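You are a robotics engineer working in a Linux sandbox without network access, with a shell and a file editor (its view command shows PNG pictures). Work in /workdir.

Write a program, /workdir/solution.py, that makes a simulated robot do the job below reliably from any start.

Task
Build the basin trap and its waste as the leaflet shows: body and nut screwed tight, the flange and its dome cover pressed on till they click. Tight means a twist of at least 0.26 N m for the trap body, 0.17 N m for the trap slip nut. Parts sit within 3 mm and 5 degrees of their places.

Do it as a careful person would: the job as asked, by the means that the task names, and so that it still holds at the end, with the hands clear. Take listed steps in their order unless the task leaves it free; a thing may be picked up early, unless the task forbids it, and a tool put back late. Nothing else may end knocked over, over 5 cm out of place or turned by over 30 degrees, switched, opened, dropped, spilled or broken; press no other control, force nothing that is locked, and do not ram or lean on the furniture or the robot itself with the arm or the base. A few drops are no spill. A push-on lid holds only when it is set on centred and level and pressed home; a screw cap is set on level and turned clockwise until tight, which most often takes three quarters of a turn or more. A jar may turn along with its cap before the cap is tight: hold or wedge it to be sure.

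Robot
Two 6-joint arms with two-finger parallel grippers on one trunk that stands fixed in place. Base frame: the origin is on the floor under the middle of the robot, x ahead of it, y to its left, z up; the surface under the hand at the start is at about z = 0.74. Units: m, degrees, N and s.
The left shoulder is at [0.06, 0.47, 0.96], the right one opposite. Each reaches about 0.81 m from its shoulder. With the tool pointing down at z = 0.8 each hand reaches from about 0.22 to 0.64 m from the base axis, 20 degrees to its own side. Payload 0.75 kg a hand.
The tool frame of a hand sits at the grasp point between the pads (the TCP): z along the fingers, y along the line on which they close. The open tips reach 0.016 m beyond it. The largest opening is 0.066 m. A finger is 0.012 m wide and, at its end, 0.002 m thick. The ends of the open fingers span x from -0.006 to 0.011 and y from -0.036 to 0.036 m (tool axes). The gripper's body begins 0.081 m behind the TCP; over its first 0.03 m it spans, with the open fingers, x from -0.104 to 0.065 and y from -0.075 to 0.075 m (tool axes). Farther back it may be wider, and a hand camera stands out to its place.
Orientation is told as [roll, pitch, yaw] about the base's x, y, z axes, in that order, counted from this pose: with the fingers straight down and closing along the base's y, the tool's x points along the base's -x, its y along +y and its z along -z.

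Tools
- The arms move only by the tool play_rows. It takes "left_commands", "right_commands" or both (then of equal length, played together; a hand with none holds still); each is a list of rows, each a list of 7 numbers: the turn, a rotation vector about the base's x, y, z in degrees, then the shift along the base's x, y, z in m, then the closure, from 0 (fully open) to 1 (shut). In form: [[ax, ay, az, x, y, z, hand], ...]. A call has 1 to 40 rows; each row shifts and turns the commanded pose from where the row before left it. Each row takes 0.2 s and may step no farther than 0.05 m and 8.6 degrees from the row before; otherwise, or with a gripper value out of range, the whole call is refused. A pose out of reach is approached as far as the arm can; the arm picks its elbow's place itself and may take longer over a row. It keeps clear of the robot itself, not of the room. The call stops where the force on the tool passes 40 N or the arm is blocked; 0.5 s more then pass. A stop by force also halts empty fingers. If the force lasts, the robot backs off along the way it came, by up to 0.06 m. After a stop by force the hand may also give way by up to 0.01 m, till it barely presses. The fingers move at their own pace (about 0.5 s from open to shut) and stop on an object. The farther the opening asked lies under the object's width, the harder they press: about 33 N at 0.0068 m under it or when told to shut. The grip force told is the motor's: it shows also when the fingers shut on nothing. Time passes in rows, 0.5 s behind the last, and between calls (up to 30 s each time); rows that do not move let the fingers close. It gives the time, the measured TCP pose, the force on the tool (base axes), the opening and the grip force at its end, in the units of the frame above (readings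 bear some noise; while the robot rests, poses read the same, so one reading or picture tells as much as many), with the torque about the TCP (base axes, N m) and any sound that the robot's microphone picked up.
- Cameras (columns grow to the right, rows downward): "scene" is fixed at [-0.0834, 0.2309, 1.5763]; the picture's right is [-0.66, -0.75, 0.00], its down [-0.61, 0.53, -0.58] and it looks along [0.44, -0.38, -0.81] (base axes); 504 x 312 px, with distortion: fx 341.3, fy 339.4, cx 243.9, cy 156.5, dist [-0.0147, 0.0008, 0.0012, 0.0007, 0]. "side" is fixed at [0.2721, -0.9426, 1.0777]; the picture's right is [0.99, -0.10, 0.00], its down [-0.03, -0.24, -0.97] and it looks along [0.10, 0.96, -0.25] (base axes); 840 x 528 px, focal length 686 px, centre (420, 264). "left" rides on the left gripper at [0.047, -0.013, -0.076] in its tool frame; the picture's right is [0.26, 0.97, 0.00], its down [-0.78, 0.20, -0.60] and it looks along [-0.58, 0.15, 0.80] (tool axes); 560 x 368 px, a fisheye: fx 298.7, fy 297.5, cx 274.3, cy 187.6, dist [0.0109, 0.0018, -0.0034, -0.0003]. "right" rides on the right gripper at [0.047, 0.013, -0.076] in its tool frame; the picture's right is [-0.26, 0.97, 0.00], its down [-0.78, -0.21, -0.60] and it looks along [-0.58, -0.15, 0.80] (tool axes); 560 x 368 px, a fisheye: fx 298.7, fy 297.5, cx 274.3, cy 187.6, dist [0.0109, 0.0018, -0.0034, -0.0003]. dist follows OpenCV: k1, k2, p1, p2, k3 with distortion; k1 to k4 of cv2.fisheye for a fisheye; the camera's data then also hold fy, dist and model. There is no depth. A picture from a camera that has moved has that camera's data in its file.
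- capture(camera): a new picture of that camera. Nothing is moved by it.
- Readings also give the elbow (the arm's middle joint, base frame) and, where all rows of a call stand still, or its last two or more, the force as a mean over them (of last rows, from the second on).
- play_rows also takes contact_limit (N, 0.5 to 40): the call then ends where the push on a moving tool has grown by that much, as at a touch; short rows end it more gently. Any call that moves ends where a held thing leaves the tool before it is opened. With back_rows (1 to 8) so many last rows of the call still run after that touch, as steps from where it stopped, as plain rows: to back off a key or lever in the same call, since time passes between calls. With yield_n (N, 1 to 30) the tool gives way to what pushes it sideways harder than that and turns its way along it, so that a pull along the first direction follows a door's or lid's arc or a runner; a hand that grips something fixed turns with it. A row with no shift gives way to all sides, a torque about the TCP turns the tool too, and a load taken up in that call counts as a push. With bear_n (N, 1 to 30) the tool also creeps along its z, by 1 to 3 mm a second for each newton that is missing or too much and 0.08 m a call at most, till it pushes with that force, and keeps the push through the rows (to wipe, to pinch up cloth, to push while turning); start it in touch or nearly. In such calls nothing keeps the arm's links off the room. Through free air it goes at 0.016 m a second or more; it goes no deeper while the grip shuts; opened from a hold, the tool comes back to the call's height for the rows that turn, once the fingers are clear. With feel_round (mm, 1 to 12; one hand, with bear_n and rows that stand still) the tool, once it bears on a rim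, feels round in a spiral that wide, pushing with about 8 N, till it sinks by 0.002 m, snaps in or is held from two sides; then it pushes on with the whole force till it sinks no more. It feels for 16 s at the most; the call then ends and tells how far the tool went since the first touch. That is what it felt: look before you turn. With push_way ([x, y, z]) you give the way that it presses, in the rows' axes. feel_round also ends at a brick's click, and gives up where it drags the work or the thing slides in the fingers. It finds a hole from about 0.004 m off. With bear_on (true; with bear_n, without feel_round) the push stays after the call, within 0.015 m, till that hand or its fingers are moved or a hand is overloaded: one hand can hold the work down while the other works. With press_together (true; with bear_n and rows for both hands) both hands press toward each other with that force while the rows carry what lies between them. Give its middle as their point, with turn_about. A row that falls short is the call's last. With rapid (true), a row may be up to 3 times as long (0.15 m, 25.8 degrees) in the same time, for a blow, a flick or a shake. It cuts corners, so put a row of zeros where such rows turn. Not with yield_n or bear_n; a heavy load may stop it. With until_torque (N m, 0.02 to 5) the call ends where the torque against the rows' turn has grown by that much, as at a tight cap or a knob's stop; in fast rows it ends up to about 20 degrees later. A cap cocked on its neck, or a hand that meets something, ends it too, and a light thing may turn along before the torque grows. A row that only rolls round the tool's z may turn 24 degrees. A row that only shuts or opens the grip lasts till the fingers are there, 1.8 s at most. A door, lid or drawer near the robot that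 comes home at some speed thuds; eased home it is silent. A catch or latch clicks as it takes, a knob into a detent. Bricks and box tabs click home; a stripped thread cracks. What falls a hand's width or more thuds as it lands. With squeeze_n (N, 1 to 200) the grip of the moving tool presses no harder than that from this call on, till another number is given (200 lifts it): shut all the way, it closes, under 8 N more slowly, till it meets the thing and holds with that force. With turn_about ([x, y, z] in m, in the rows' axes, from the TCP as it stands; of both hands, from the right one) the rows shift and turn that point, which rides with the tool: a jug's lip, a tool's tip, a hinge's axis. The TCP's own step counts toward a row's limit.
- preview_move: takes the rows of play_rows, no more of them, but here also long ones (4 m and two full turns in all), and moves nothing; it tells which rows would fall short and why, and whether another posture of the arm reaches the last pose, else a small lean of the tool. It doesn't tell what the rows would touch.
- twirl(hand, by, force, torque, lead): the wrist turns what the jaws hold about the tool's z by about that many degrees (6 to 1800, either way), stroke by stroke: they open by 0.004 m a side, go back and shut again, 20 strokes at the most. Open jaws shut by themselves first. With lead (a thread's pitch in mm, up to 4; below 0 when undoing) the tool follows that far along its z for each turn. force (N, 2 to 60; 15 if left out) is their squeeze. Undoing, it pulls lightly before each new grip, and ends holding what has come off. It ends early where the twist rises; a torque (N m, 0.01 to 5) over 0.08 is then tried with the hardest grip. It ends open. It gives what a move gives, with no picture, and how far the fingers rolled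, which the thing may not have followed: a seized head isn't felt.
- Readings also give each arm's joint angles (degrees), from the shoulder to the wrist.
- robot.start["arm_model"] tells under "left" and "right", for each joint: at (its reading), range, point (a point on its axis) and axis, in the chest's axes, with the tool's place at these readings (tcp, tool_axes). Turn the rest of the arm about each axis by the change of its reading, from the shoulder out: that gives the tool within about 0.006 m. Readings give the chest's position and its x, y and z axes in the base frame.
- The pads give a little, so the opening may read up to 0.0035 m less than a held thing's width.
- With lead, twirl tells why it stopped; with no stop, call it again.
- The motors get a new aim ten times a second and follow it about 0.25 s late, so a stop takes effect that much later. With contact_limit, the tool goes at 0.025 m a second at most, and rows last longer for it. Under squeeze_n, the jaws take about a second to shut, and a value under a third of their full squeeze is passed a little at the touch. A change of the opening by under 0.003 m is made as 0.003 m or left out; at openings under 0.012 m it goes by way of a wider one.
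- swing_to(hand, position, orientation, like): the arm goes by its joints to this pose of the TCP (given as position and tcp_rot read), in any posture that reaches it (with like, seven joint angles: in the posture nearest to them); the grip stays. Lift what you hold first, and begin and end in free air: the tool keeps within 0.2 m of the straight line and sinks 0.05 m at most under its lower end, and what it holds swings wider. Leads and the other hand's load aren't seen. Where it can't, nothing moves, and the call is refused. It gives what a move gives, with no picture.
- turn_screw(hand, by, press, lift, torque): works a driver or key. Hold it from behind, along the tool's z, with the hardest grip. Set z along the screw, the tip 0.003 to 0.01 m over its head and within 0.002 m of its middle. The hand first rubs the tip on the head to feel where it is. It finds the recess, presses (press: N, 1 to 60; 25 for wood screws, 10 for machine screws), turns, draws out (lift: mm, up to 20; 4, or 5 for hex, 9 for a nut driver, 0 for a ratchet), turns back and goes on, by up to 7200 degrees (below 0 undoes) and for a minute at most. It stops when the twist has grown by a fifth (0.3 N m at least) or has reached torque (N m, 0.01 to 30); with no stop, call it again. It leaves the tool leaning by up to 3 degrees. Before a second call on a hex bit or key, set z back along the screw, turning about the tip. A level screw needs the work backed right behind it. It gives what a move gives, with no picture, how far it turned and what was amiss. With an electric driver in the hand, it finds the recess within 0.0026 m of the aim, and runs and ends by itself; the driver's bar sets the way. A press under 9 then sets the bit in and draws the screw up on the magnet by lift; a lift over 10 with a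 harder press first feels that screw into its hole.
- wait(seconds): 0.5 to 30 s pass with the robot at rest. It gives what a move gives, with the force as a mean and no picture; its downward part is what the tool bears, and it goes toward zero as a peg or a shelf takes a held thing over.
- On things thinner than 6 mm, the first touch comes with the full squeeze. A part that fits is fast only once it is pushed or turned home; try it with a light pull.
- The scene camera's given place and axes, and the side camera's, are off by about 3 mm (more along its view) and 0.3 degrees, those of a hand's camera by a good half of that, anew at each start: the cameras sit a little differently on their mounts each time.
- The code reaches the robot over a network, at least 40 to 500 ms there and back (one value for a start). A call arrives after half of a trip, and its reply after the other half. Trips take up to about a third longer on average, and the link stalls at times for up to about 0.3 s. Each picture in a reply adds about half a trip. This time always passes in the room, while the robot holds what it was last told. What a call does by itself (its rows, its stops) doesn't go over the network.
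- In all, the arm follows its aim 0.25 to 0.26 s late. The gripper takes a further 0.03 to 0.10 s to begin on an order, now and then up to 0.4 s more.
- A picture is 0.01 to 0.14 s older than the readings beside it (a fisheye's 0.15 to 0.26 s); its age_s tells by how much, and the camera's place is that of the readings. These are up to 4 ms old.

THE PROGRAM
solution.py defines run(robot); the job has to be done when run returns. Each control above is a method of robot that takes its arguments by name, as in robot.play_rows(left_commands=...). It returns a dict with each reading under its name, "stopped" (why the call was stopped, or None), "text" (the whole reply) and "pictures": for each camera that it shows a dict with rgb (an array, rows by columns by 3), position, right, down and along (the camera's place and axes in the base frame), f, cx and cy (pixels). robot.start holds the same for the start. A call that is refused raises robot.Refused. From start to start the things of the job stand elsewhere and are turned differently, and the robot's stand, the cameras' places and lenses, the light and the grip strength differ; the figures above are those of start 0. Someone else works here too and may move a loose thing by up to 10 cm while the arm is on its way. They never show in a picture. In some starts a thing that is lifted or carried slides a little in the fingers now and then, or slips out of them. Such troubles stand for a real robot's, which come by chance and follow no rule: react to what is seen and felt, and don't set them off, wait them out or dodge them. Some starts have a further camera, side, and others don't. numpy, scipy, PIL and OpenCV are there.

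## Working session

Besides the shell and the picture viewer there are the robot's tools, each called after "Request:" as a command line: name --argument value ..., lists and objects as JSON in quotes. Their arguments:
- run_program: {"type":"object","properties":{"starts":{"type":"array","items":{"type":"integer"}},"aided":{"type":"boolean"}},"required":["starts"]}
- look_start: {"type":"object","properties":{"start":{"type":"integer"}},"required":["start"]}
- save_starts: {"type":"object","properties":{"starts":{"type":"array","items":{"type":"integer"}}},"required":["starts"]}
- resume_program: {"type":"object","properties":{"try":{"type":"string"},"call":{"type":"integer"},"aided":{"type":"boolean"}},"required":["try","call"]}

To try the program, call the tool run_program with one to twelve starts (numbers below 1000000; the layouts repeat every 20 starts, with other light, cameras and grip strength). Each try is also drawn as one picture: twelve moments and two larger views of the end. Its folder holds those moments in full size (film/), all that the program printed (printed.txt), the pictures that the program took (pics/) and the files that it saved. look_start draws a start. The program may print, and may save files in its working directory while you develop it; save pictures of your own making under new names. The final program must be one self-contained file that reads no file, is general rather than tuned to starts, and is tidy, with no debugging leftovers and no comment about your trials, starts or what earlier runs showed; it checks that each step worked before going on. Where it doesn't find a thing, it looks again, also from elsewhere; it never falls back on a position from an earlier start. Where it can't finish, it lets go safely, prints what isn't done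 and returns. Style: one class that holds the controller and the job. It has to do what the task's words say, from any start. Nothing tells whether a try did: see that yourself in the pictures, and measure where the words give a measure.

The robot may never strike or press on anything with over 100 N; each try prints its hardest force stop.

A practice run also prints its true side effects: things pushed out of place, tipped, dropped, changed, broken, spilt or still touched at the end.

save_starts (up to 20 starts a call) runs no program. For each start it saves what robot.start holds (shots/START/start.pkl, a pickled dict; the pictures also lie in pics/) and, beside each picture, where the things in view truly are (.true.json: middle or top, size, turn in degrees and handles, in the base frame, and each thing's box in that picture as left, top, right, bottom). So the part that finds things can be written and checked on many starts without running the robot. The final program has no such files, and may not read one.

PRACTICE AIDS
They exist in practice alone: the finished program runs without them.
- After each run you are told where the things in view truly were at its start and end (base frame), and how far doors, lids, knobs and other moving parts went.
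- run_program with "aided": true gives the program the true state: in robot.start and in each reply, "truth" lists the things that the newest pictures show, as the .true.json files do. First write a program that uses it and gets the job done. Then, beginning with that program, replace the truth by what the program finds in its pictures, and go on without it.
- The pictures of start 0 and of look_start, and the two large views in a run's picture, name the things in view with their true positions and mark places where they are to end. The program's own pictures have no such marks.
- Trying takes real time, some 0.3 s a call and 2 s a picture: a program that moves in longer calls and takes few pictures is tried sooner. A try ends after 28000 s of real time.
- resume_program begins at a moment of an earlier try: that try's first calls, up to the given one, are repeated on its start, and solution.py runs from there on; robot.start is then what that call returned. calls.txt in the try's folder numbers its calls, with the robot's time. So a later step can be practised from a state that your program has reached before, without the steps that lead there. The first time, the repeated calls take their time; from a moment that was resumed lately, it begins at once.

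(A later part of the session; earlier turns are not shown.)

View /workdir/v/a.png

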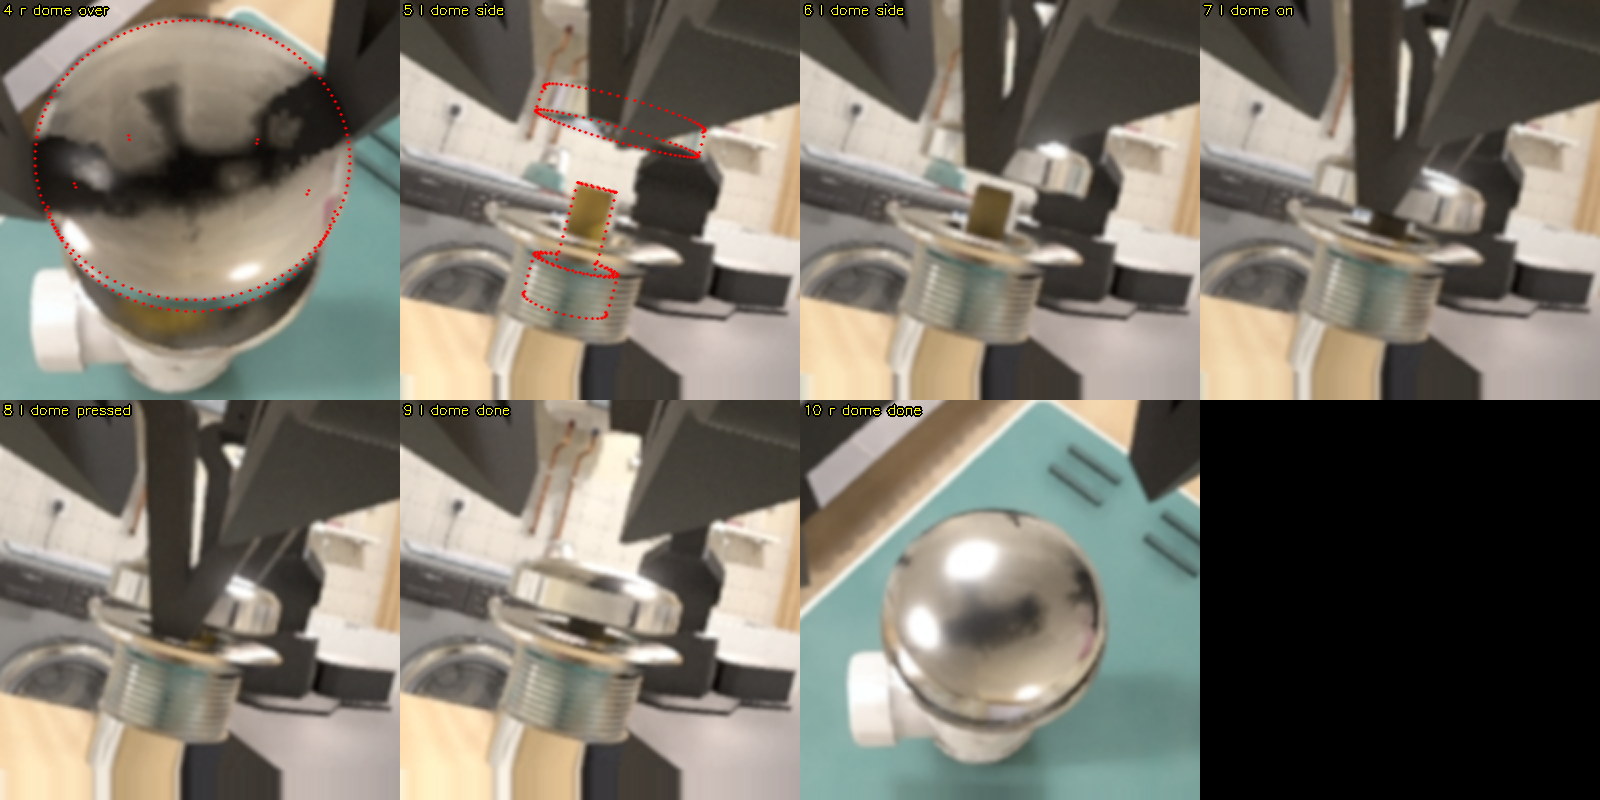

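```bash
cd /workdir && ls && wc -l src/*.py exp/proto.py dev/*.py && cat src/a_geometry.py src/b_pictures.py
```

```text
build.py
dev
exp
pics
runs
shots
solution.py
src
start0
v
  169 src/a_geometry.py
   73 src/b_pictures.py
   75 src/c_calibration.py
  169 src/d_shapes.py
   82 src/e_fitting.py
  163 src/m_motion.py
   92 src/n_planning.py
  132 exp/proto.py
   30 dev/base0.py
   27 dev/cam0.py
   40 dev/fit0.py
   63 dev/fit1.py
   60 dev/harness.py
   11 dev/k2.py
   25 dev/kin0.py
   22 dev/layouts.py
   28 dev/lib.py
   71 dev/loc0.py
   28 dev/meas.py
   12 dev/plot.py
   10 dev/rows.py
   16 dev/s1.py
   15 dev/s2.py
   13 dev/s3.py
   12 dev/s4.py
   15 dev/show.py
   21 dev/slack.py
   14 dev/stiff.py
   27 dev/surv.py
   36 dev/t_cal.py
    7 dev/zoom.py
 1558 total
"""Builds the basin trap and its waste in the order of the leaflet.

Lengths are in metres and angles in degrees unless a comment says otherwise.
Poses are 4 x 4 matrices, told from the middle of the work board's top. Each arm is calibrated against the outline of the work
board, and each part is located by fitting its shape to the hand cameras' pictures.
"""
from itertools import product
from types import SimpleNamespace

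import cv2
import numpy as np
from scipy.linalg import block_diag
from scipy.spatial import cKDTree
from scipy.spatial.transform import Rotation

MM = 0.001
X, Y, Z = np.eye(3)
HANDS = ("left", "right")


# ------------------------------------------------------------------ poses

def unit(v):
    return v / (np.linalg.norm(v, axis=-1, keepdims=True) + 1e-12)


def turn(vector):
    """Rotation matrix of a rotation vector."""
    return cv2.Rodrigues(np.radians(np.array(vector, float)))[0]


def turn_of(matrix):
    """Rotation vector of a rotation matrix."""
    return np.degrees(Rotation.from_matrix(matrix[:3, :3]).as_rotvec())


def turn_onto(a, b):
    """The smallest rotation that takes direction a to direction b."""
    axis = np.cross(a, b)
    return turn(unit(axis if axis.any() else np.cross(a, [0.6, 0.8, 0.0])) * angle(a, b))


def angle(a, b):
    return float(np.degrees(np.arccos(np.clip(unit(a) @ unit(b), -1, 1))))


def bearing(v):
    return float(np.degrees(np.arctan2(v[1], v[0])))


def wrap(degrees):
    return (degrees + 180) % 360 - 180


def pose(position=(0, 0, 0), rotation=np.eye(3)):
    matrix = np.eye(4)
    matrix[:3, :3], matrix[:3, 3] = rotation, position
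    return matrix


def inverse(matrix):
    return pose(-matrix[:3, 3] @ matrix[:3, :3], matrix[:3, :3].T)


def carry(matrix, points):
    """Points of a frame, told in the frame's parent."""
    return np.asarray(points) @ matrix[:3, :3].T + matrix[:3, 3]


def shifted(matrix, shift):
    return pose(matrix[:3, 3] + shift, matrix[:3, :3])


def turned(matrix, rotation, centre):
    return pose(centre + rotation @ (matrix[:3, 3] - centre), rotation @ matrix[:3, :3])


def nudged(matrix, step):
    """The pose moved by six numbers: a shift, then a turn about its origin."""
    return pose(matrix[:3, 3] + step[:3], turn(step[3:]) @ matrix[:3, :3])


def step_between(a, b):
    return np.r_[b[:3, 3] - a[:3, 3], turn_of(b[:3, :3] @ a[:3, :3].T)]


def slopes(function, x, steps):
    """Value and numeric Jacobian of a function."""
    value = function(x)
    return value, np.stack([(function(x + d) - value) / d.sum() for d in np.diag(steps)], -1)


# ------------------------------------------------------------------ arm kinematics

SHOULDER = {"left": np.array([0.06, 0.47, 0.96]), "right": np.array([0.06, -0.47, 0.96])}
MIRROR = {"left": -1, "right": 1}
UPPER_ARM, FOREARM, HAND_LENGTH = np.array([0.06, 0.0, 0.3]), 0.3, 0.1997
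JOINT_LOW = np.array([-175, -104, 20, -172, -102, -172])
JOINT_HIGH = np.array([175, 68, 175, 172, 123, 172])
STIFFNESS = np.array([170, 255, 400, 58, 123, 15])  # N m per radian
FINGERS_DOWN = np.diag([-1.0, 1.0, -1.0])
WRIST_TO_TOOL = np.array([[0.0, 0, 1], [0, 1, 0], [-1, 0, 0]])


def forearm_axes(hand, q):
    return turn(Z * MIRROR[hand] * q[0]) @ turn(Y * (q[1] + q[2] - 90))


def elbow_at(hand, q):
    return SHOULDER[hand] + turn(Z * MIRROR[hand] * q[0]) @ turn(Y * q[1]) @ UPPER_ARM


def forward(hand, q):
    """Tool pose at the joint angles q."""
    side, forearm = MIRROR[hand], forearm_axes(hand, q)
    wrist = forearm @ turn(X * side * q[3]) @ turn(Y * q[4]) @ turn(X * side * q[5])
    position = elbow_at(hand, q) + forearm[:, 0] * FOREARM + wrist[:, 0] * HAND_LENGTH
    return pose(position, wrist @ WRIST_TO_TOOL)


def backward(hand, tool, near):
    """Joint angles for a tool pose, with the wrist nearest to that of near; None if too far."""
    side, upper = MIRROR[hand], np.linalg.norm(UPPER_ARM)
    wrist = tool[:3, 3] - tool[:3, 2] * HAND_LENGTH - SHOULDER[hand]
    span = np.linalg.norm(wrist)
    if not 0.1 < span < upper + FOREARM:
        return None
    raised = np.arccos((upper**2 + span**2 - FOREARM**2) / (2 * upper * span))
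    bent = np.arccos((span**2 - upper**2 - FOREARM**2) / (2 * upper * FOREARM))
    crank = np.arctan2(UPPER_ARM[0], UPPER_ARM[2])
    arm = np.degrees([side * np.arctan2(wrist[1], wrist[0]),
                      np.arccos(wrist[2] / span) - raised - crank, bent + crank])
    m = forearm_axes(hand, arm).T @ tool[:3, :3] @ WRIST_TO_TOOL.T
    options = [np.r_[arm, np.degrees([side * np.arctan2(s * m[1, 0], -s * m[2, 0]),
                                      s * np.arccos(np.clip(m[0, 0], -1, 1)),
                                      side * np.arctan2(s * m[0, 1], s * m[0, 2])])]
               for s in (1, -1)]
    return min(options, key=lambda q: np.abs(q - near)[3:5].sum())


def tool_axes(heading, lean=0.0, roll=0.0):
    """Fingers down, leaning out toward a heading, rolled anticlockwise as seen from above."""
    return turn(Z * heading) @ turn(-Y * lean) @ turn(Z * roll) @ FINGERS_DOWN


def jacobian(hand, q):
    """How the tool shifts and turns for one degree of each joint."""
    tool = forward(hand, q)
    return slopes(lambda at: step_between(tool, forward(hand, at)), q, [0.01] * 6)[1]


def sharpened(hand, q, tool):
    """Joint readings, made to agree with the finer reading of the tool's pose."""
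    weights = np.array([2000] * 3 + [2.5] * 3)
    slope = jacobian(hand, q) * weights[:, None]
    return q + np.linalg.solve(slope.T @ slope + np.eye(6), slope.T @ (step_between(forward(hand, q), tool) * weights))


def strain_for(hand, q, force):
    """How far the motors must aim past q for the tool to push with a force."""
    return np.degrees(np.degrees(jacobian(hand, q)[:3]).T @ force / STIFFNESS)


def leverage(hand, q):
    """How hard the arm's weight bears on each joint, against a usual working posture."""
    tool = forward(hand, q)
    places = [elbow_at(hand, q), tool[:3, 3] - tool[:3, 2] * HAND_LENGTH, tool[:3, 3]]
    out = (places - SHOULDER[hand]) @ turn(Z * MIRROR[hand] * q[0])[:, 0]
    return np.array([1, out.sum() / 1.1, (out - out[0]).sum() / 0.6, 1, 1, 1])


# ------------------------------------------------------------------ pictures

def bulge(lens, theta):
    """The fisheye's stretch at an angle (in radians) from its axis."""
    return np.polyval([*lens.dist[::-1], 1], theta**2)


def project(shot, points):
    """Pixels at which a shot shows the points."""
    seen = (points - shot.camera[:3, 3]) @ shot.camera[:3, :3]
    off = np.hypot(seen[..., 0], seen[..., 1]) + 1e-12
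    theta = np.arctan2(off, seen[..., 2])
    stretch = theta * bulge(shot.lens, np.minimum(theta, 1.4)) / off
    return seen[..., :2] * stretch[..., None] * shot.lens.focus + shot.lens.centre


def rays(lens, pixels):
    """Directions of pixels in the camera's axes."""
    flat = (pixels - lens.centre) / lens.focus
    theta = off = np.linalg.norm(flat, axis=-1, keepdims=True) + 1e-12
    for _ in range(4):
        theta = off / bulge(lens, theta)
    return np.concatenate([flat * np.sin(theta) / off, np.cos(theta)], -1)


def on_level(camera, directions, height=0.0):
    """Where rays of a camera meet a level plane."""
    ways = directions @ camera[:3, :3].T
    return camera[:3, 3] + ways * (height - camera[2, 3]) / np.minimum(ways[..., 2:], -1e-3)


def sample(image, pixels):
    """Values of an image at a table of pixels; zero outside it."""
    return cv2.remap(image, pixels.astype(np.float32), None, cv2.INTER_LINEAR)


def peak(rows):
    """Place and height of the highest value of each row."""
    at = np.clip(rows.argmax(1), 1, rows.shape[1] - 2)
    before, top, after = (rows[np.arange(len(rows)), at + k] for k in (-1, 0, 1))
    return at + np.clip(0.5 * (before - after) / (before - 2 * top + after - 1e-9), -1, 1), top


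def is_teal(image):
    red, green, blue = np.moveaxis(image, -1, 0)
    return (green - red > 0.15 * green + 2) & (green > 35) & (abs(blue - green) < 0.28 * green)


def is_wood(image):
    red, green, blue = np.moveaxis(image, -1, 0)
    return (red > green - 8) & (red - blue > 0.12 * red + 2) & (red > 60)


def board_outline(shot):
    """Rays to the line where the board's teal meets its white rim, and to one pixel outside it."""
    teal = cv2.morphologyEx(is_teal(shot.image).astype(np.uint8), cv2.MORPH_OPEN, np.ones((3, 3)))
    contours = cv2.findContours(teal, cv2.RETR_EXTERNAL, cv2.CHAIN_APPROX_NONE)[0]
    contours = [c[:, 0].astype(float) for c in contours if cv2.contourArea(c) > 400]
    if not contours:
        return np.zeros((2, 0, 3))
    pixels = np.vstack(contours)[::5]
    along = unit(np.vstack([np.roll(c, -6, 0) - np.roll(c, 6, 0) for c in contours]))[::5]
    outward = along[:, ::-1] * [-1, 1]
    reach = np.linalg.norm(on_level(shot.camera, rays(shot.lens, pixels)) - shot.camera[:3, 3], axis=1)
    past_rim = np.outer(shot.lens.focus[0] / reach, [0.012, 0.018, 0.024])
    beyond = sample(shot.image, pixels[:, None] + past_rim[..., None] * outward[:, None])
    red = sample(shot.image, pixels[:, None] + np.arange(-4, 4.1, 0.5)[:, None] * outward[:, None])[..., 0]
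    at, rise = peak(red[:, 2:] - red[:, :-2])
    pixels += (at / 2 - 3.5)[:, None] * outward
    good = (rise > 12) & is_wood(beyond).any(1) & (red.min(1) > 0)
    return rays(shot.lens, np.stack([pixels, pixels + outward])[:, good])
```

```bash
cd /workdir && cat src/c_calibration.py src/d_shapes.py
```

```text
# ------------------------------------------------------------------ calibration

BOARD_HALF, BOARD_CORNER = np.array([0.156, 0.2615]), 0.009

# An arm's errors: six joint zeros, the shift and tilt of its base, the shift and turn of its
# camera, and the pixels by which that camera's blur moves the board's outline.
ERROR_SPREAD = np.r_[3, 0.7, 0.7, 2.5, 2.5, 2.5, 0.04, 0.04, 0.008, 0.4, 0.4, [2 * MM] * 3, [0.3] * 3, 0.4]
JOINT_PLAY = np.full(6, 0.05)


def base_pose(hand, errors):
    return turned(pose(errors[6:9]), turn([*errors[9:11], 0]), SHOULDER[hand] + errors[6:9])


def true_tool(hand, errors, q):
    return base_pose(hand, errors) @ forward(hand, q + errors[:6])


def true_camera(arm, errors, q):
    return true_tool(arm.name, errors, q) @ nudged(arm.mount, errors[11:17])


def beyond_board(points):
    """Signed distance of points from the board's teal area, seen from above."""
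    out = np.abs(points[..., :2]) - BOARD_HALF + BOARD_CORNER
    return np.linalg.norm(np.maximum(out, 0), axis=-1) + np.minimum(out.max(-1), 0) - BOARD_CORNER


def outline_misfit(arm, shot, errors, play):
    """Pixels by which a shot's outline misses the board, and their slopes for the errors."""
    shot.camera = true_camera(arm, errors, shot.q + play)
    shot.tool = true_tool(arm.name, errors, shot.q + play)
    on, outside = on_level(shot.camera, shot.outline)
    pixel = np.maximum(abs(beyond_board(outside) - beyond_board(on)), 0.7 * MM * shot.camera[2, 3] / 0.3)
    miss, by_camera = slopes(lambda step: beyond_board(on_level(nudged(shot.camera, step), shot.outline[0])) / pixel,
                             np.zeros(6), [1e-5] * 3 + [1e-3] * 3)
    by_errors = slopes(lambda e: step_between(shot.camera, true_camera(arm, e, shot.q + play)),
                       errors, ERROR_SPREAD * 1e-3)[1]
    return miss + errors[17], by_camera @ by_errors + np.eye(18)[17]


def calibrate(arm, shots, tolerances):
    """Refine the arm's errors from shots of the board; return the share of the outline that fits."""
    size = len(ERROR_SPREAD)
    prior = block_diag(arm.knowledge, *[np.diag(JOINT_PLAY**-2.0)] * len(shots))
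    change = np.zeros(len(prior))
    for tolerance in tolerances:
        normal, pull, misses = prior.copy(), prior @ change, []
        for index, shot in enumerate(shots):
            own = np.r_[:size, size + 6 * index:size + 6 * index + 6]
            miss, slope = outline_misfit(arm, shot, arm.errors + change[:size], change[own[size:]])
            slope = np.c_[slope, slope[:, :6]]
            weight = 0.3 / tolerance**2 / (1 + (miss / tolerance / 2)**2)**2
            normal[np.ix_(own, own)] += slope.T * weight @ slope
            pull[own] += slope.T * weight @ miss
            misses.extend(miss)
        change -= np.linalg.solve(normal, pull)
    arm.errors = arm.errors + change[:size]
    arm.knowledge = np.linalg.inv(np.linalg.inv(normal)[:size, :size])
    for shot, play in zip(shots, change[size:].reshape(-1, 6)):
        outline_misfit(arm, shot, arm.errors, play)
    return np.sum(np.abs(misses) < 1) / max(len(misses), 100)


def board_middle(shots):
    """Rough middle of the board, from where the shots show teal."""
    grid = np.stack(np.meshgrid(np.arange(0, 0.9, 0.01), np.arange(-0.6, 0.6, 0.01), [0.0]), -1)[:, :, 0]
    votes = np.zeros(grid.shape[:2], np.float32)
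    for shot in shots:
        seen = sample(shot.image, project(shot, grid))
        votes += 1.0 * is_teal(seen) - is_wood(seen)
    fit = cv2.boxFilter(np.sign(votes), -1, tuple(int(200 * half) for half in BOARD_HALF))
    return grid[np.unravel_index(fit.argmax(), fit.shape)]


# ------------------------------------------------------------------ shapes

def lathe(tubes, rims=(), frame=np.eye(4)):
    """A round piece, given in mm: tubes as (bore, radius, foot, top), visible rims as (radius, height)."""
    return SimpleNamespace(tubes=np.array(tubes) * MM, rims=np.reshape(rims, (-1, 2)) * MM, frame=frame)


# Each part's frame lies in the middle of its foot, with z up as the part is built in.
SHAPES = {
    "bowl": [lathe([(0, 28, 0, 4), (21.2, 28, 4, 36.5), (21.2, 24.3, 36.5, 50)],
                   [(21.2, 50), (24.3, 50), (28, 36.5), (27.7, 0.3)])],
    "seal": [lathe([(24.6, 28.5, 0, 4)], [(24.9, 3.6), (28.2, 3.6), (24.9, 0.4), (28.2, 0.4)])],
    "body": [lathe([(24.7, 29, 0, 14), (17.6, 25.5, 14, 65), (17.6, 20.6, 65, 82)],
                   [(17.6, 82), (20.6, 82), (25.2, 65), (29, 14), (29, 0), (24.7, 0)]),
             lathe([(14, 17, 18, 40), (14, 21, 40, 55)], [(21, 40), (20.5, 55), (15, 55)],
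                   pose([0, 0, 0.042], turn(Y * 90)))],
    "pipe": [lathe([(13.9, 16, 0, 105)], [(13.9, 105), (16, 105), (13.9, 0), (16, 0)])],
    "washer": [lathe([(16.3, 19.3, 0, 3.5), (16.3, 20.3, 3.5, 7)], [(16.3, 7), (20.3, 7), (16.3, 0), (19.3, 0)])],
    "ring": [lathe([(16.3, 20.3, 0, 3)], [(16.3, 3), (20.3, 3), (16.3, 0), (20.3, 0)])],
    "nut": [lathe([(21, 25.5, 0, 21), (16.6, 24.4, 21, 24)], [(16.6, 24), (24.3, 24), (25.3, 0), (21, 0)])],
    "flange": [lathe([(16.3, 19, 0, 20), (13.4, 20, 20, 43), (15.9, 29.3, 43, 46)],
                     [(28.7, 46), (16, 46), (29.3, 43), (19, 0), (16.3, 0)])],
    "basket": [lathe([(0, 13, 0, 2), (11.8, 13, 2, 13), (0, 6, 2, 38)], [(13, 0), (13, 13), (11.6, 13), (6, 37.7)])],
    "dome": [lathe([(0, 25.8, 0, 8), (0, 20, 8, 12), (0, 10, 12, 15)], [(25.7, 8), (25.8, 0)])],
    "nest": [lathe([(29.5, 37, 0, 9)], [(29.5, 9), (37, 9), (37, 0)])],
    "stub": [lathe([(0, 22, 0, 10)], [(22, 10), (22, 0)])],
    "peg": [lathe([(0, 12, 0, 18)], [(12, 18), (12, 0)])],
    "long rails": [lathe([(0, 3.5, -32, 32)], frame=pose([0, y, 0.0035], turn(Y * 90))) for y in (-0.0145, 0.0145)],
    "short rails": [lathe([(0, 3.5, -24, 24)], frame=pose([0, y, 0.0035], turn(Y * 90))) for y in (-0.0105, 0.0105)],
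}


def circle(count):
    turns = np.linspace(0, 2 * np.pi, count, endpoint=False)
    return np.column_stack([np.cos(turns), np.sin(turns), 0 * turns])


def pieces(parts):
    """Each round piece of some parts, with its pose."""
    return [(piece, part.pose @ piece.frame) for part in parts for piece in SHAPES[part.name]]


def edges_of(part, eye, spacing):
    """Points on a part's rims and on the sides of its walls as seen from an eye, and their ways along."""
    points, ways = [], []
    for piece, frame in pieces([part]):
        own_points, own_ways = [], []
        for radius, height in piece.rims:
            spokes = circle(int(6.3 * radius / spacing) + 4)
            own_points.append(spokes * radius + Z * height)
            own_ways.append(np.cross(Z, spokes))
        toward = carry(inverse(frame), eye) * [1, 1, 0]
        for _, radius, foot, top in piece.tubes:
            share = min(radius / np.linalg.norm(toward), 1)
            heights = np.arange(foot + spacing / 2, top - spacing / 2, spacing / np.sqrt(1.05 - share**2))
            for side in (-1, 1):
                spoke = share * unit(toward) + side * np.sqrt(1 - share**2) * np.cross(Z, unit(toward))
                own_points.append(spoke * radius + np.outer(heights, Z))
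                own_ways.append(np.outer(heights * 0 + 1, Z))
        points.append(carry(frame, np.vstack(own_points)))
        ways.append(np.vstack(own_ways) @ frame[:3, :3].T)
    return np.vstack(points), np.vstack(ways)


def hidden(points, eye, parts, skin=0.7 * MM):
    """Which points these parts hide from an eye."""
    result = np.zeros(len(points), bool)
    for piece, frame in pieces(parts):
        start = carry(inverse(frame), points)
        way = carry(inverse(frame), eye) - start + 1e-9
        bore, radius, foot, top = piece.tubes.T[..., None]
        ends = np.clip(np.sort([(foot + skin / 2 - start[:, 2]) / way[:, 2],
                                (top - skin / 2 - start[:, 2]) / way[:, 2]], 0), 0, 1)
        nearest = np.clip(-np.sum(start[:, :2] * way[:, :2], 1) / np.sum(way[:, :2]**2, 1), *ends)
        off = np.linalg.norm(start[:, :2] + np.array([*ends, nearest])[..., None] * way[:, :2], axis=-1)
        result |= ((ends[1] > ends[0]) & (off[2] < radius - skin) & (off.max(0) > bore + skin)).any(0)
    return result


def distance_to(points, parts):
    """Signed distance of points from the nearest of some parts, their bores counted as filled."""
    result = np.full(len(points), 1.0)
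    for piece, frame in pieces(parts):
        local = carry(inverse(frame), points)
        _, radius, foot, top = piece.tubes.T[..., None]
        out = np.hypot(local[:, 0], local[:, 1]) - radius
        over = np.maximum(foot - local[:, 2], local[:, 2] - top)
        apart = np.hypot(np.maximum(out, 0), np.maximum(over, 0)) + np.minimum(np.maximum(out, over), 0)
        result = np.minimum(result, apart.min(0))
    return result


def new_part(name, place):
    """A part's record: its pose, points all over its outside, and the shots that show it there."""
    skin = [carry(piece.frame, circle(16) * radius + Z * height)
            for piece in SHAPES[name] for _, radius, foot, top in piece.tubes
            for height in np.linspace(foot, top, int((top - foot) / 0.02) + 2)]
    return SimpleNamespace(name=name, pose=place, skin=np.vstack(skin), shots=[], built=False,
                           height=SHAPES[name][0].tubes[:, 3].max())


def middle_of(part):
    return carry(part.pose, Z * part.height / 2)


def floor_under(points):
    """Height of the board or table under points."""
    return np.where(beyond_board(points) < 0.006, 0.0, -0.008)


def off_leaflet(points, leaflet):
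    """Signed distance of points from the leaflet and its stand; the frame lies at its foot."""
    x, y, z = carry(inverse(leaflet), points).T
    return np.max([0.5 * (z + 0.008) - 0.866 * x, abs(y) - 0.215, z - 0.26], 0)


# ------------------------------------------------------------------ the gripper

# Cuts through a finger, in mm: z, from x, to x, and how far its inner and outer faces lie outside the gap.
FINGER = np.array([(16, -3, 10, 0, 2), (0, -8, 12, 1, 11), (-20, -17, 16, 2.5, 22), (-35, -23, 19, 3.5, 27),
                   (-45, -27, 25, 4, 29), (-52, -27, 26, 4.5, 29), (-72, -21, 17, 5, 28)]) * MM
# Its rail, motor, wrist and two cameras, as boxes between two corners.
HOUSING = np.array([[(-26, -77, -98), (18, 77, -72)], [(-42, -22, -135), (12, 22, -84)],
                    [(-42, -28, -215), (25, 28, -135)], [(-118, -32, -139), (-58, 32, -95)],
                    [(16, -24, -92), (65, 24, -70)]]) * MM


def finger_cuts(gap, side):
    """Corners of the cuts through one finger."""
    return np.stack([np.column_stack([FINGER[:, x], side * (gap / 2 + FINGER[:, y]), FINGER[:, 0]])
                     for x, y in ((1, 3), (2, 3), (2, 4), (1, 4))], 1)


def finger_mask(shot):
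    """The pixels of a shot that the hand's own fingers cover."""
    mask = np.zeros(shot.image.shape[:2], np.uint8)
    for side in (-1, 1):
        cuts = finger_cuts(shot.gap, side)
        cuts = np.linspace(cuts, np.roll(cuts, 1, 1), 6).swapaxes(0, 1).reshape(len(cuts), -1, 3)
        pixels = project(shot, carry(shot.tool, cuts)).astype(np.int32)
        for pair in zip(pixels, pixels[1:]):
            cv2.fillConvexPoly(mask, cv2.convexHull(np.vstack(pair)), 1)
    return mask


def hand_cloud():
    """Points all over the shut hand, and for each the side to which it goes as the hand opens."""
    points, sides = [], []
    for side in (-1, 1):
        cuts = finger_cuts(0, side)
        cuts = np.linspace(cuts, np.roll(cuts, 1, 1), 3, endpoint=False)
        points.append(np.linspace(cuts[:, :-1], cuts[:, 1:], 3, endpoint=False).reshape(-1, 3))
        sides += [side] * len(points[-1])
    for low, high in HOUSING:
        grid = np.stack(np.meshgrid(*[np.linspace(a, b, int((b - a) / 0.025) + 2) for a, b in zip(low, high)]), -1)
        points.append(grid[((grid == low) | (grid == high)).any(-1)])
        sides += [0] * len(points[-1])
    return np.vstack(points), np.outer(sides, Y)


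HAND_POINTS, HAND_SIDES = hand_cloud()
# Away from the fingertips the hand's shape is known less well, so it keeps more room there.
HAND_MARGIN = np.clip(-0.1 * HAND_POINTS[:, 2], 0, 0.008)


def hand_points(tool, gap):
    return carry(tool, HAND_POINTS + HAND_SIDES * gap / 2)
```

```bash
cd /workdir && cat src/e_fitting.py src/m_motion.py
```

```text
# ------------------------------------------------------------------ fitting shapes to pictures

def prepare(shot):
    """Add to a shot the mask of its free pixels and the slopes of its colours."""
    fingers = finger_mask(shot)
    dark = (shot.image.max(-1) < 75) & (cv2.dilate(fingers, np.ones((17, 17))) > 0)
    shot.free = 1 - cv2.dilate(fingers | dark, np.ones((7, 7)))
    shot.free[:2] = shot.free[-2:] = shot.free[:, :2] = shot.free[:, -2:] = 0
    shot.slopes = [cv2.Sobel(shot.image, -1, *order) * shot.free[..., None] / 8 for order in ((1, 0), (0, 1))]


def trace(part, shots, others, reach, spacing):
    """Edge strength across each visible edge point of a part, in half pixels up to the reach,
    and the pixels by which the point moves across for a nudge of the part."""
    strengths, motions = [np.zeros((0, 4 * reach + 1))], [np.zeros((0, 6))]
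    for shot in shots:
        eye = shot.camera[:3, 3]
        points, ways = edges_of(part, eye, spacing * np.linalg.norm(eye - part.pose[:3, 3]) / shot.lens.focus[0])
        shown = (sample(shot.free, project(shot, points[None]))[0] > 0) & ~hidden(points, eye, [part, *others])
        if shown.sum() < 8:
            continue
        points, ways = points[shown], ways[shown]
        pixels = project(shot, points)
        moved = (project(shot, points + 1e-4 * np.eye(3)[:, None]) - pixels) / 1e-4
        along = unit(np.einsum("nk,knp->np", ways, moved))
        across = along[:, ::-1] * [-1, 1]
        motion = np.sum(moved * across, -1).T
        motions.append(np.c_[motion, np.radians(np.cross(points - part.pose[:3, 3], motion))])
        probes = pixels[:, None] + np.arange(-reach, reach + 0.1, 0.5)[:, None] * across[:, None]
        by_x, by_y = (sample(slope, probes) for slope in shot.slopes)
        rise, stray = (np.linalg.norm(by_x * way[:, :1, None] + by_y * way[:, 1:, None], axis=-1)
                       for way in (across, along))
        strengths.append(np.maximum(rise - stray, 0))
    return np.vstack(strengths), np.vstack(motions)


def seek(part, shots, others, freedom, reach):
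    """Try nudges within the freedom (a matrix of ranges) and take the one that lies on most edges."""
    strength, motion = trace(part, shots, others, reach, 7)
    if len(strength) < 12:
        return -1.0
    worth = (strength / (strength + 8)).astype(np.float32)
    worth -= cv2.blur(worth, (21, 1))
    worth[:, [0, -1]] = 0
    rng, best = np.random.default_rng(0), np.zeros(freedom.shape[1])
    for scale, count in ((1, 900), (0.3, 300), (0.1, 200)):
        tries = best + scale * rng.uniform(-1, 1, (count, len(best))) * (np.arange(count) > 0)[:, None]
        at = np.clip(np.rint(2 * (reach + tries @ (motion @ freedom).T)), 0, 4 * reach).astype(int)
        scores = worth[np.arange(len(worth)), at].mean(1) - 0.01 * np.mean(tries**2, 1)
        best = tries[scores.argmax()]
    part.pose = nudged(part.pose, freedom @ best)
    return scores.max()


def polish(part, shots, others, freedom):
    """Draw the part's edges onto the nearest seen ones; return the share of them that is found."""
    start, amount, share = part.pose, np.zeros(freedom.shape[1]), 0.0
    offsets = np.arange(-4, 4.1, 0.5)
    for tolerance in (1.5, 1.0, 0.7, 0.6):
        strength, motion = trace(part, shots, others, 4, 3)
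        if len(strength) < 25:
            return 0.0
        crest = (strength >= np.roll(strength, 1, 1)) & (strength >= np.roll(strength, -1, 1))
        choice = np.argmax(crest * strength / (strength + 15) * np.exp(-(offsets / tolerance)**2 / 4), 1)
        at, rise = peak(np.where(abs(np.arange(len(offsets)) - choice[:, None]) <= 1, strength, 0))
        miss, slope = at / 2 - 4, motion @ freedom
        weight = 0.5 * rise**2 / (rise**2 + 100) / (1 + (miss / tolerance)**2)**2
        amount += np.linalg.solve(slope.T * weight @ slope + 4 * np.eye(len(amount)),
                                  slope.T * weight @ miss - 4 * amount)
        part.pose = nudged(start, freedom @ amount)
        share = np.mean((abs(miss) < 1.2) & (rise > 3.5))
    return share


def play_of(part, shifts, turns, axes=np.eye(3), centre=None):
    """Freedom to shift (mm) along some axes, and to turn about them through a centre."""
    lever = part.pose[:3, 3] - (middle_of(part) if centre is None else centre)
    columns = np.r_[np.c_[axes, np.radians(np.cross(axes.T, lever)).T], np.c_[0 * axes, axes]]
    ranges = np.r_[np.array(shifts) * MM, turns]
    return (columns * ranges)[:, ranges > 0]


# ------------------------------------------------------------------ the controller

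FULL_GAP = 0.066
HOME = np.array([10.0, -15, 90, 0, 90, 0])
# Where the right hand goes to look over the table: x, y and z in the robot's frame, lean and roll.
SURVEY = [(0.25, -0.04, 0.95, -15, -50), (0.24, -0.24, 1.01, 20, -70), (0.23, -0.40, 0.98, 10, 60),
          (0.34, -0.37, 0.97, 10, 70), (0.38, -0.41, 0.96, 30, 100), (0.47, -0.36, 1.02, 30, 160)]


class Setback(Exception):
    """A step did not go as planned."""


class TrapBuilder:
    """Drives both arms, keeps track of the parts and puts them together."""

    def __init__(self, robot):
        self.robot = robot
        self.arms = [SimpleNamespace(name=hand, held=None, grip=0.0) for hand in HANDS]
        self.parts, self.leaflet = {}, pose([0.172, 0, 0])
        self.fixtures = [new_part(name, pose([x, y, 0])) for name, x, y in
                         (("nest", 0.025, 0), ("stub", 0.095, -0.135), ("peg", 0.09, 0.15))]
        self.read(robot.start)
        for arm in self.arms:
            arm.aim = arm.q
            arm.errors, arm.knowledge = -0.748 * np.eye(18)[8], np.diag(ERROR_SPREAD**-2.0)
            arm.slack = np.array([[0, -1.2, -0.4, 0, 0.1, 0], [0.13, 1.05, 0.45, 0.12, 0.25, 0.15]]).T
            arm.doubt = np.eye(2) * (0.3 * arm.slack[:, 1, None, None])**2
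            start = robot.start["pictures"][arm.name]
            camera = pose(start["position"], np.column_stack([start[key] for key in ("right", "down", "along")]))
            arm.mount = inverse(forward(arm.name, arm.q)) @ camera

    # -------------------------------------------------------------- readings and rows

    def read(self, reply):
        self.reply = reply
        for arm in self.arms:
            axes = Rotation.from_euler("xyz", reply[arm.name + "_tcp_rot"], degrees=True).as_matrix()
            arm.q = sharpened(arm.name, np.delete(reply[arm.name + "_joint angles"], 2),
                              pose(reply[arm.name + "_position"], axes @ FINGERS_DOWN))
            arm.gap = reply[arm.name + "_finger_gap"]
            if arm.held:
                arm.held.pose = self.tool(arm) @ arm.hold

    def tool(self, arm, q=None):
        """Where the tool truly is, or would be at other readings."""
        return true_tool(arm.name, arm.errors, arm.q if q is None else q)

    def joints(self, arm, tool, near=None):
        """The readings at which the tool truly has this pose; None if there are none."""
        q = backward(arm.name, inverse(base_pose(arm.name, arm.errors)) @ tool, arm.q if near is None else near)
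        if q is not None and (JOINT_LOW < q - arm.errors[:6]).all() and (q - arm.errors[:6] < JOINT_HIGH).all():
            return q - arm.errors[:6]
        return None

    def play(self, arm, aims, **options):
        """Send the motors through these joint angles, in rows of allowed length."""
        rows = []
        for aim in aims:
            step = step_between(forward(arm.name, arm.aim), forward(arm.name, aim))
            count = int(max(np.linalg.norm(step[:3]) / 0.045, np.linalg.norm(step[3:]) / 8.4)) + 1
            rows += [[*(np.roll(step, 3) / count).tolist(), float(arm.grip)]] * count
            arm.aim = aim
        for first in range(0, len(rows), 40):
            self.read(self.robot.play_rows(**{arm.name + "_commands": rows[first:first + 40]}, **options))
            if self.reply["stopped"]:
                arm.aim = arm.q
                raise Setback("the arm was stopped: " + str(self.reply["stopped"]))

    def swing(self, arm, q):
        """Go by the joints to q. This also makes the motors' aim known exactly."""
        arm.aim = q + arm.slack[:, 0] * leverage(arm.name, q)
        tool = forward(arm.name, arm.aim)
        angles = Rotation.from_matrix(tool[:3, :3] @ FINGERS_DOWN).as_euler("xyz", degrees=True)
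        self.read(self.robot.swing_to(hand=arm.name, position=tool[:3, 3].tolist(), orientation=angles.tolist(),
                                      like=np.insert(arm.aim, 2, 0).tolist()))

    def steer(self, arm, path, free=True, push=np.zeros(3)):
        """Lead the joints along a path, aiming ahead by what sag and friction hold back."""
        start = arm.q
        ways = np.clip(np.diff([start, *path], axis=0) / 0.03, -1, 1)
        levers, drag = [leverage(arm.name, q) for q in (start, *path)], arm.slack[:, 1]
        rests = [start, *path] + arm.slack[:, 0] * levers + strain_for(arm.name, start, push)
        aims = rests + drag * np.vstack([ways[0], ways])
        self.play(arm, [*aims, aims[-1], aims[-1], rests[-1]])
        arm.doubt[:, 0, 0] += (drag * np.abs(path[-1] - start)[1:].max() / 50)**2 + (drag / 40)**2
        for joint in np.flatnonzero(free & (np.abs(ways[-1]) == 1)):
            blend, doubt = np.array([levers[-1][joint], ways[-1, joint]]), arm.doubt[joint]
            gain = doubt @ blend / (blend @ doubt @ blend + 0.13**2)
            arm.slack[joint] += gain * np.clip(path[-1][joint] - arm.q[joint], -0.7, 0.7)
            doubt -= np.outer(gain, blend @ doubt)

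    def between(self, arm, start, end, pace=1.0):
        """Joint angles from start to end, a row apart."""
        travel = np.abs(end - start) @ np.linalg.norm(jacobian(arm.name, start)[:3], axis=0)
        count = int(max(travel / 0.05, np.linalg.norm(end - start) / 8) / pace) + 1
        return list(np.linspace(start, end, count + 1)[1:])

    def line(self, arm, start, goal, stride=0.02):
        """Joint angles that take the tool in a straight line to a pose; None if it can't."""
        tool, path = self.tool(arm, start), [start]
        step = step_between(tool, goal)
        count = int(max(np.linalg.norm(step[:3]) / stride, np.linalg.norm(step[3:]) / 8)) + 1
        for share in np.linspace(0, 1, count + 1)[1:]:
            path.append(self.joints(arm, nudged(tool, share * step), path[-1]))
            if path[-1] is None or np.abs(path[-1] - path[-2]).max() > 30:
                return None
        return path[1:]

    def settle(self, arm, goal, within=0.5 * MM, tries=5):
        """Correct the tool's pose till it is that close to the goal."""
        for _ in range(tries):
            step = step_between(self.tool(arm), goal)
            if np.linalg.norm(step * [1, 1, 0.5, MM, MM, MM]) < within:
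                break
            self.steer(arm, self.line(arm, arm.q, goal, 5 * MM))

    def set_grip(self, arm, gap, **options):
        arm.grip = float(np.clip(1 - gap / FULL_GAP, 0, 1))
        self.play(arm, [arm.aim], **options)

    # -------------------------------------------------------------- looking

    def snap(self, arm):
        picture = self.robot.capture(camera=arm.name)["pictures"][arm.name]
        lens = SimpleNamespace(focus=np.array([picture["f"], picture["fy"]]), dist=picture["dist"],
                               centre=np.array([picture["cx"], picture["cy"]]))
        shot = SimpleNamespace(hand=arm.name, q=arm.q, gap=arm.gap, lens=lens, tool=self.tool(arm),
                               camera=true_camera(arm, arm.errors, arm.q),
                               image=cv2.GaussianBlur(picture["rgb"].astype(np.float32), (0, 0), 0.7))
        shot.outline = board_outline(shot)
        return shot

    def look(self, arm):
        shot = self.snap(arm)
        calibrate(arm, [shot], [2, 1, 0.5, 0.5])
        prepare(shot)
        return shot

    def survey(self):
        """Photograph the table from all round with each hand, and calibrate its arm from that."""
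        shots = []
        for arm in self.arms:
            self.swing(arm, HOME)
        for arm in self.arms:
            side, own = MIRROR[arm.name], []
            for x, y, height, lean, roll in SURVEY:
                place = np.array([x, side * y, height - 0.748])
                heading = bearing(place - SHOULDER[arm.name])
                goal = self.joints(arm, pose(place, tool_axes(heading, lean, side * roll)))
                self.steer(arm, self.between(arm, arm.q, goal))
                own.append(self.snap(arm))
            self.steer(arm, self.between(arm, arm.q, HOME))
            shots.append(own)
        middle = board_middle(sum(shots, []))
        for arm, own in zip(self.arms, shots):
            arm.errors[6:9] -= middle
            print(calibrate(arm, own, [30, 20, 12, 8, 5, 3, 2, 1.2, 0.8, 0.5, 0.5]))
            for shot in own:
                prepare(shot)
        return sum(shots, [])
```

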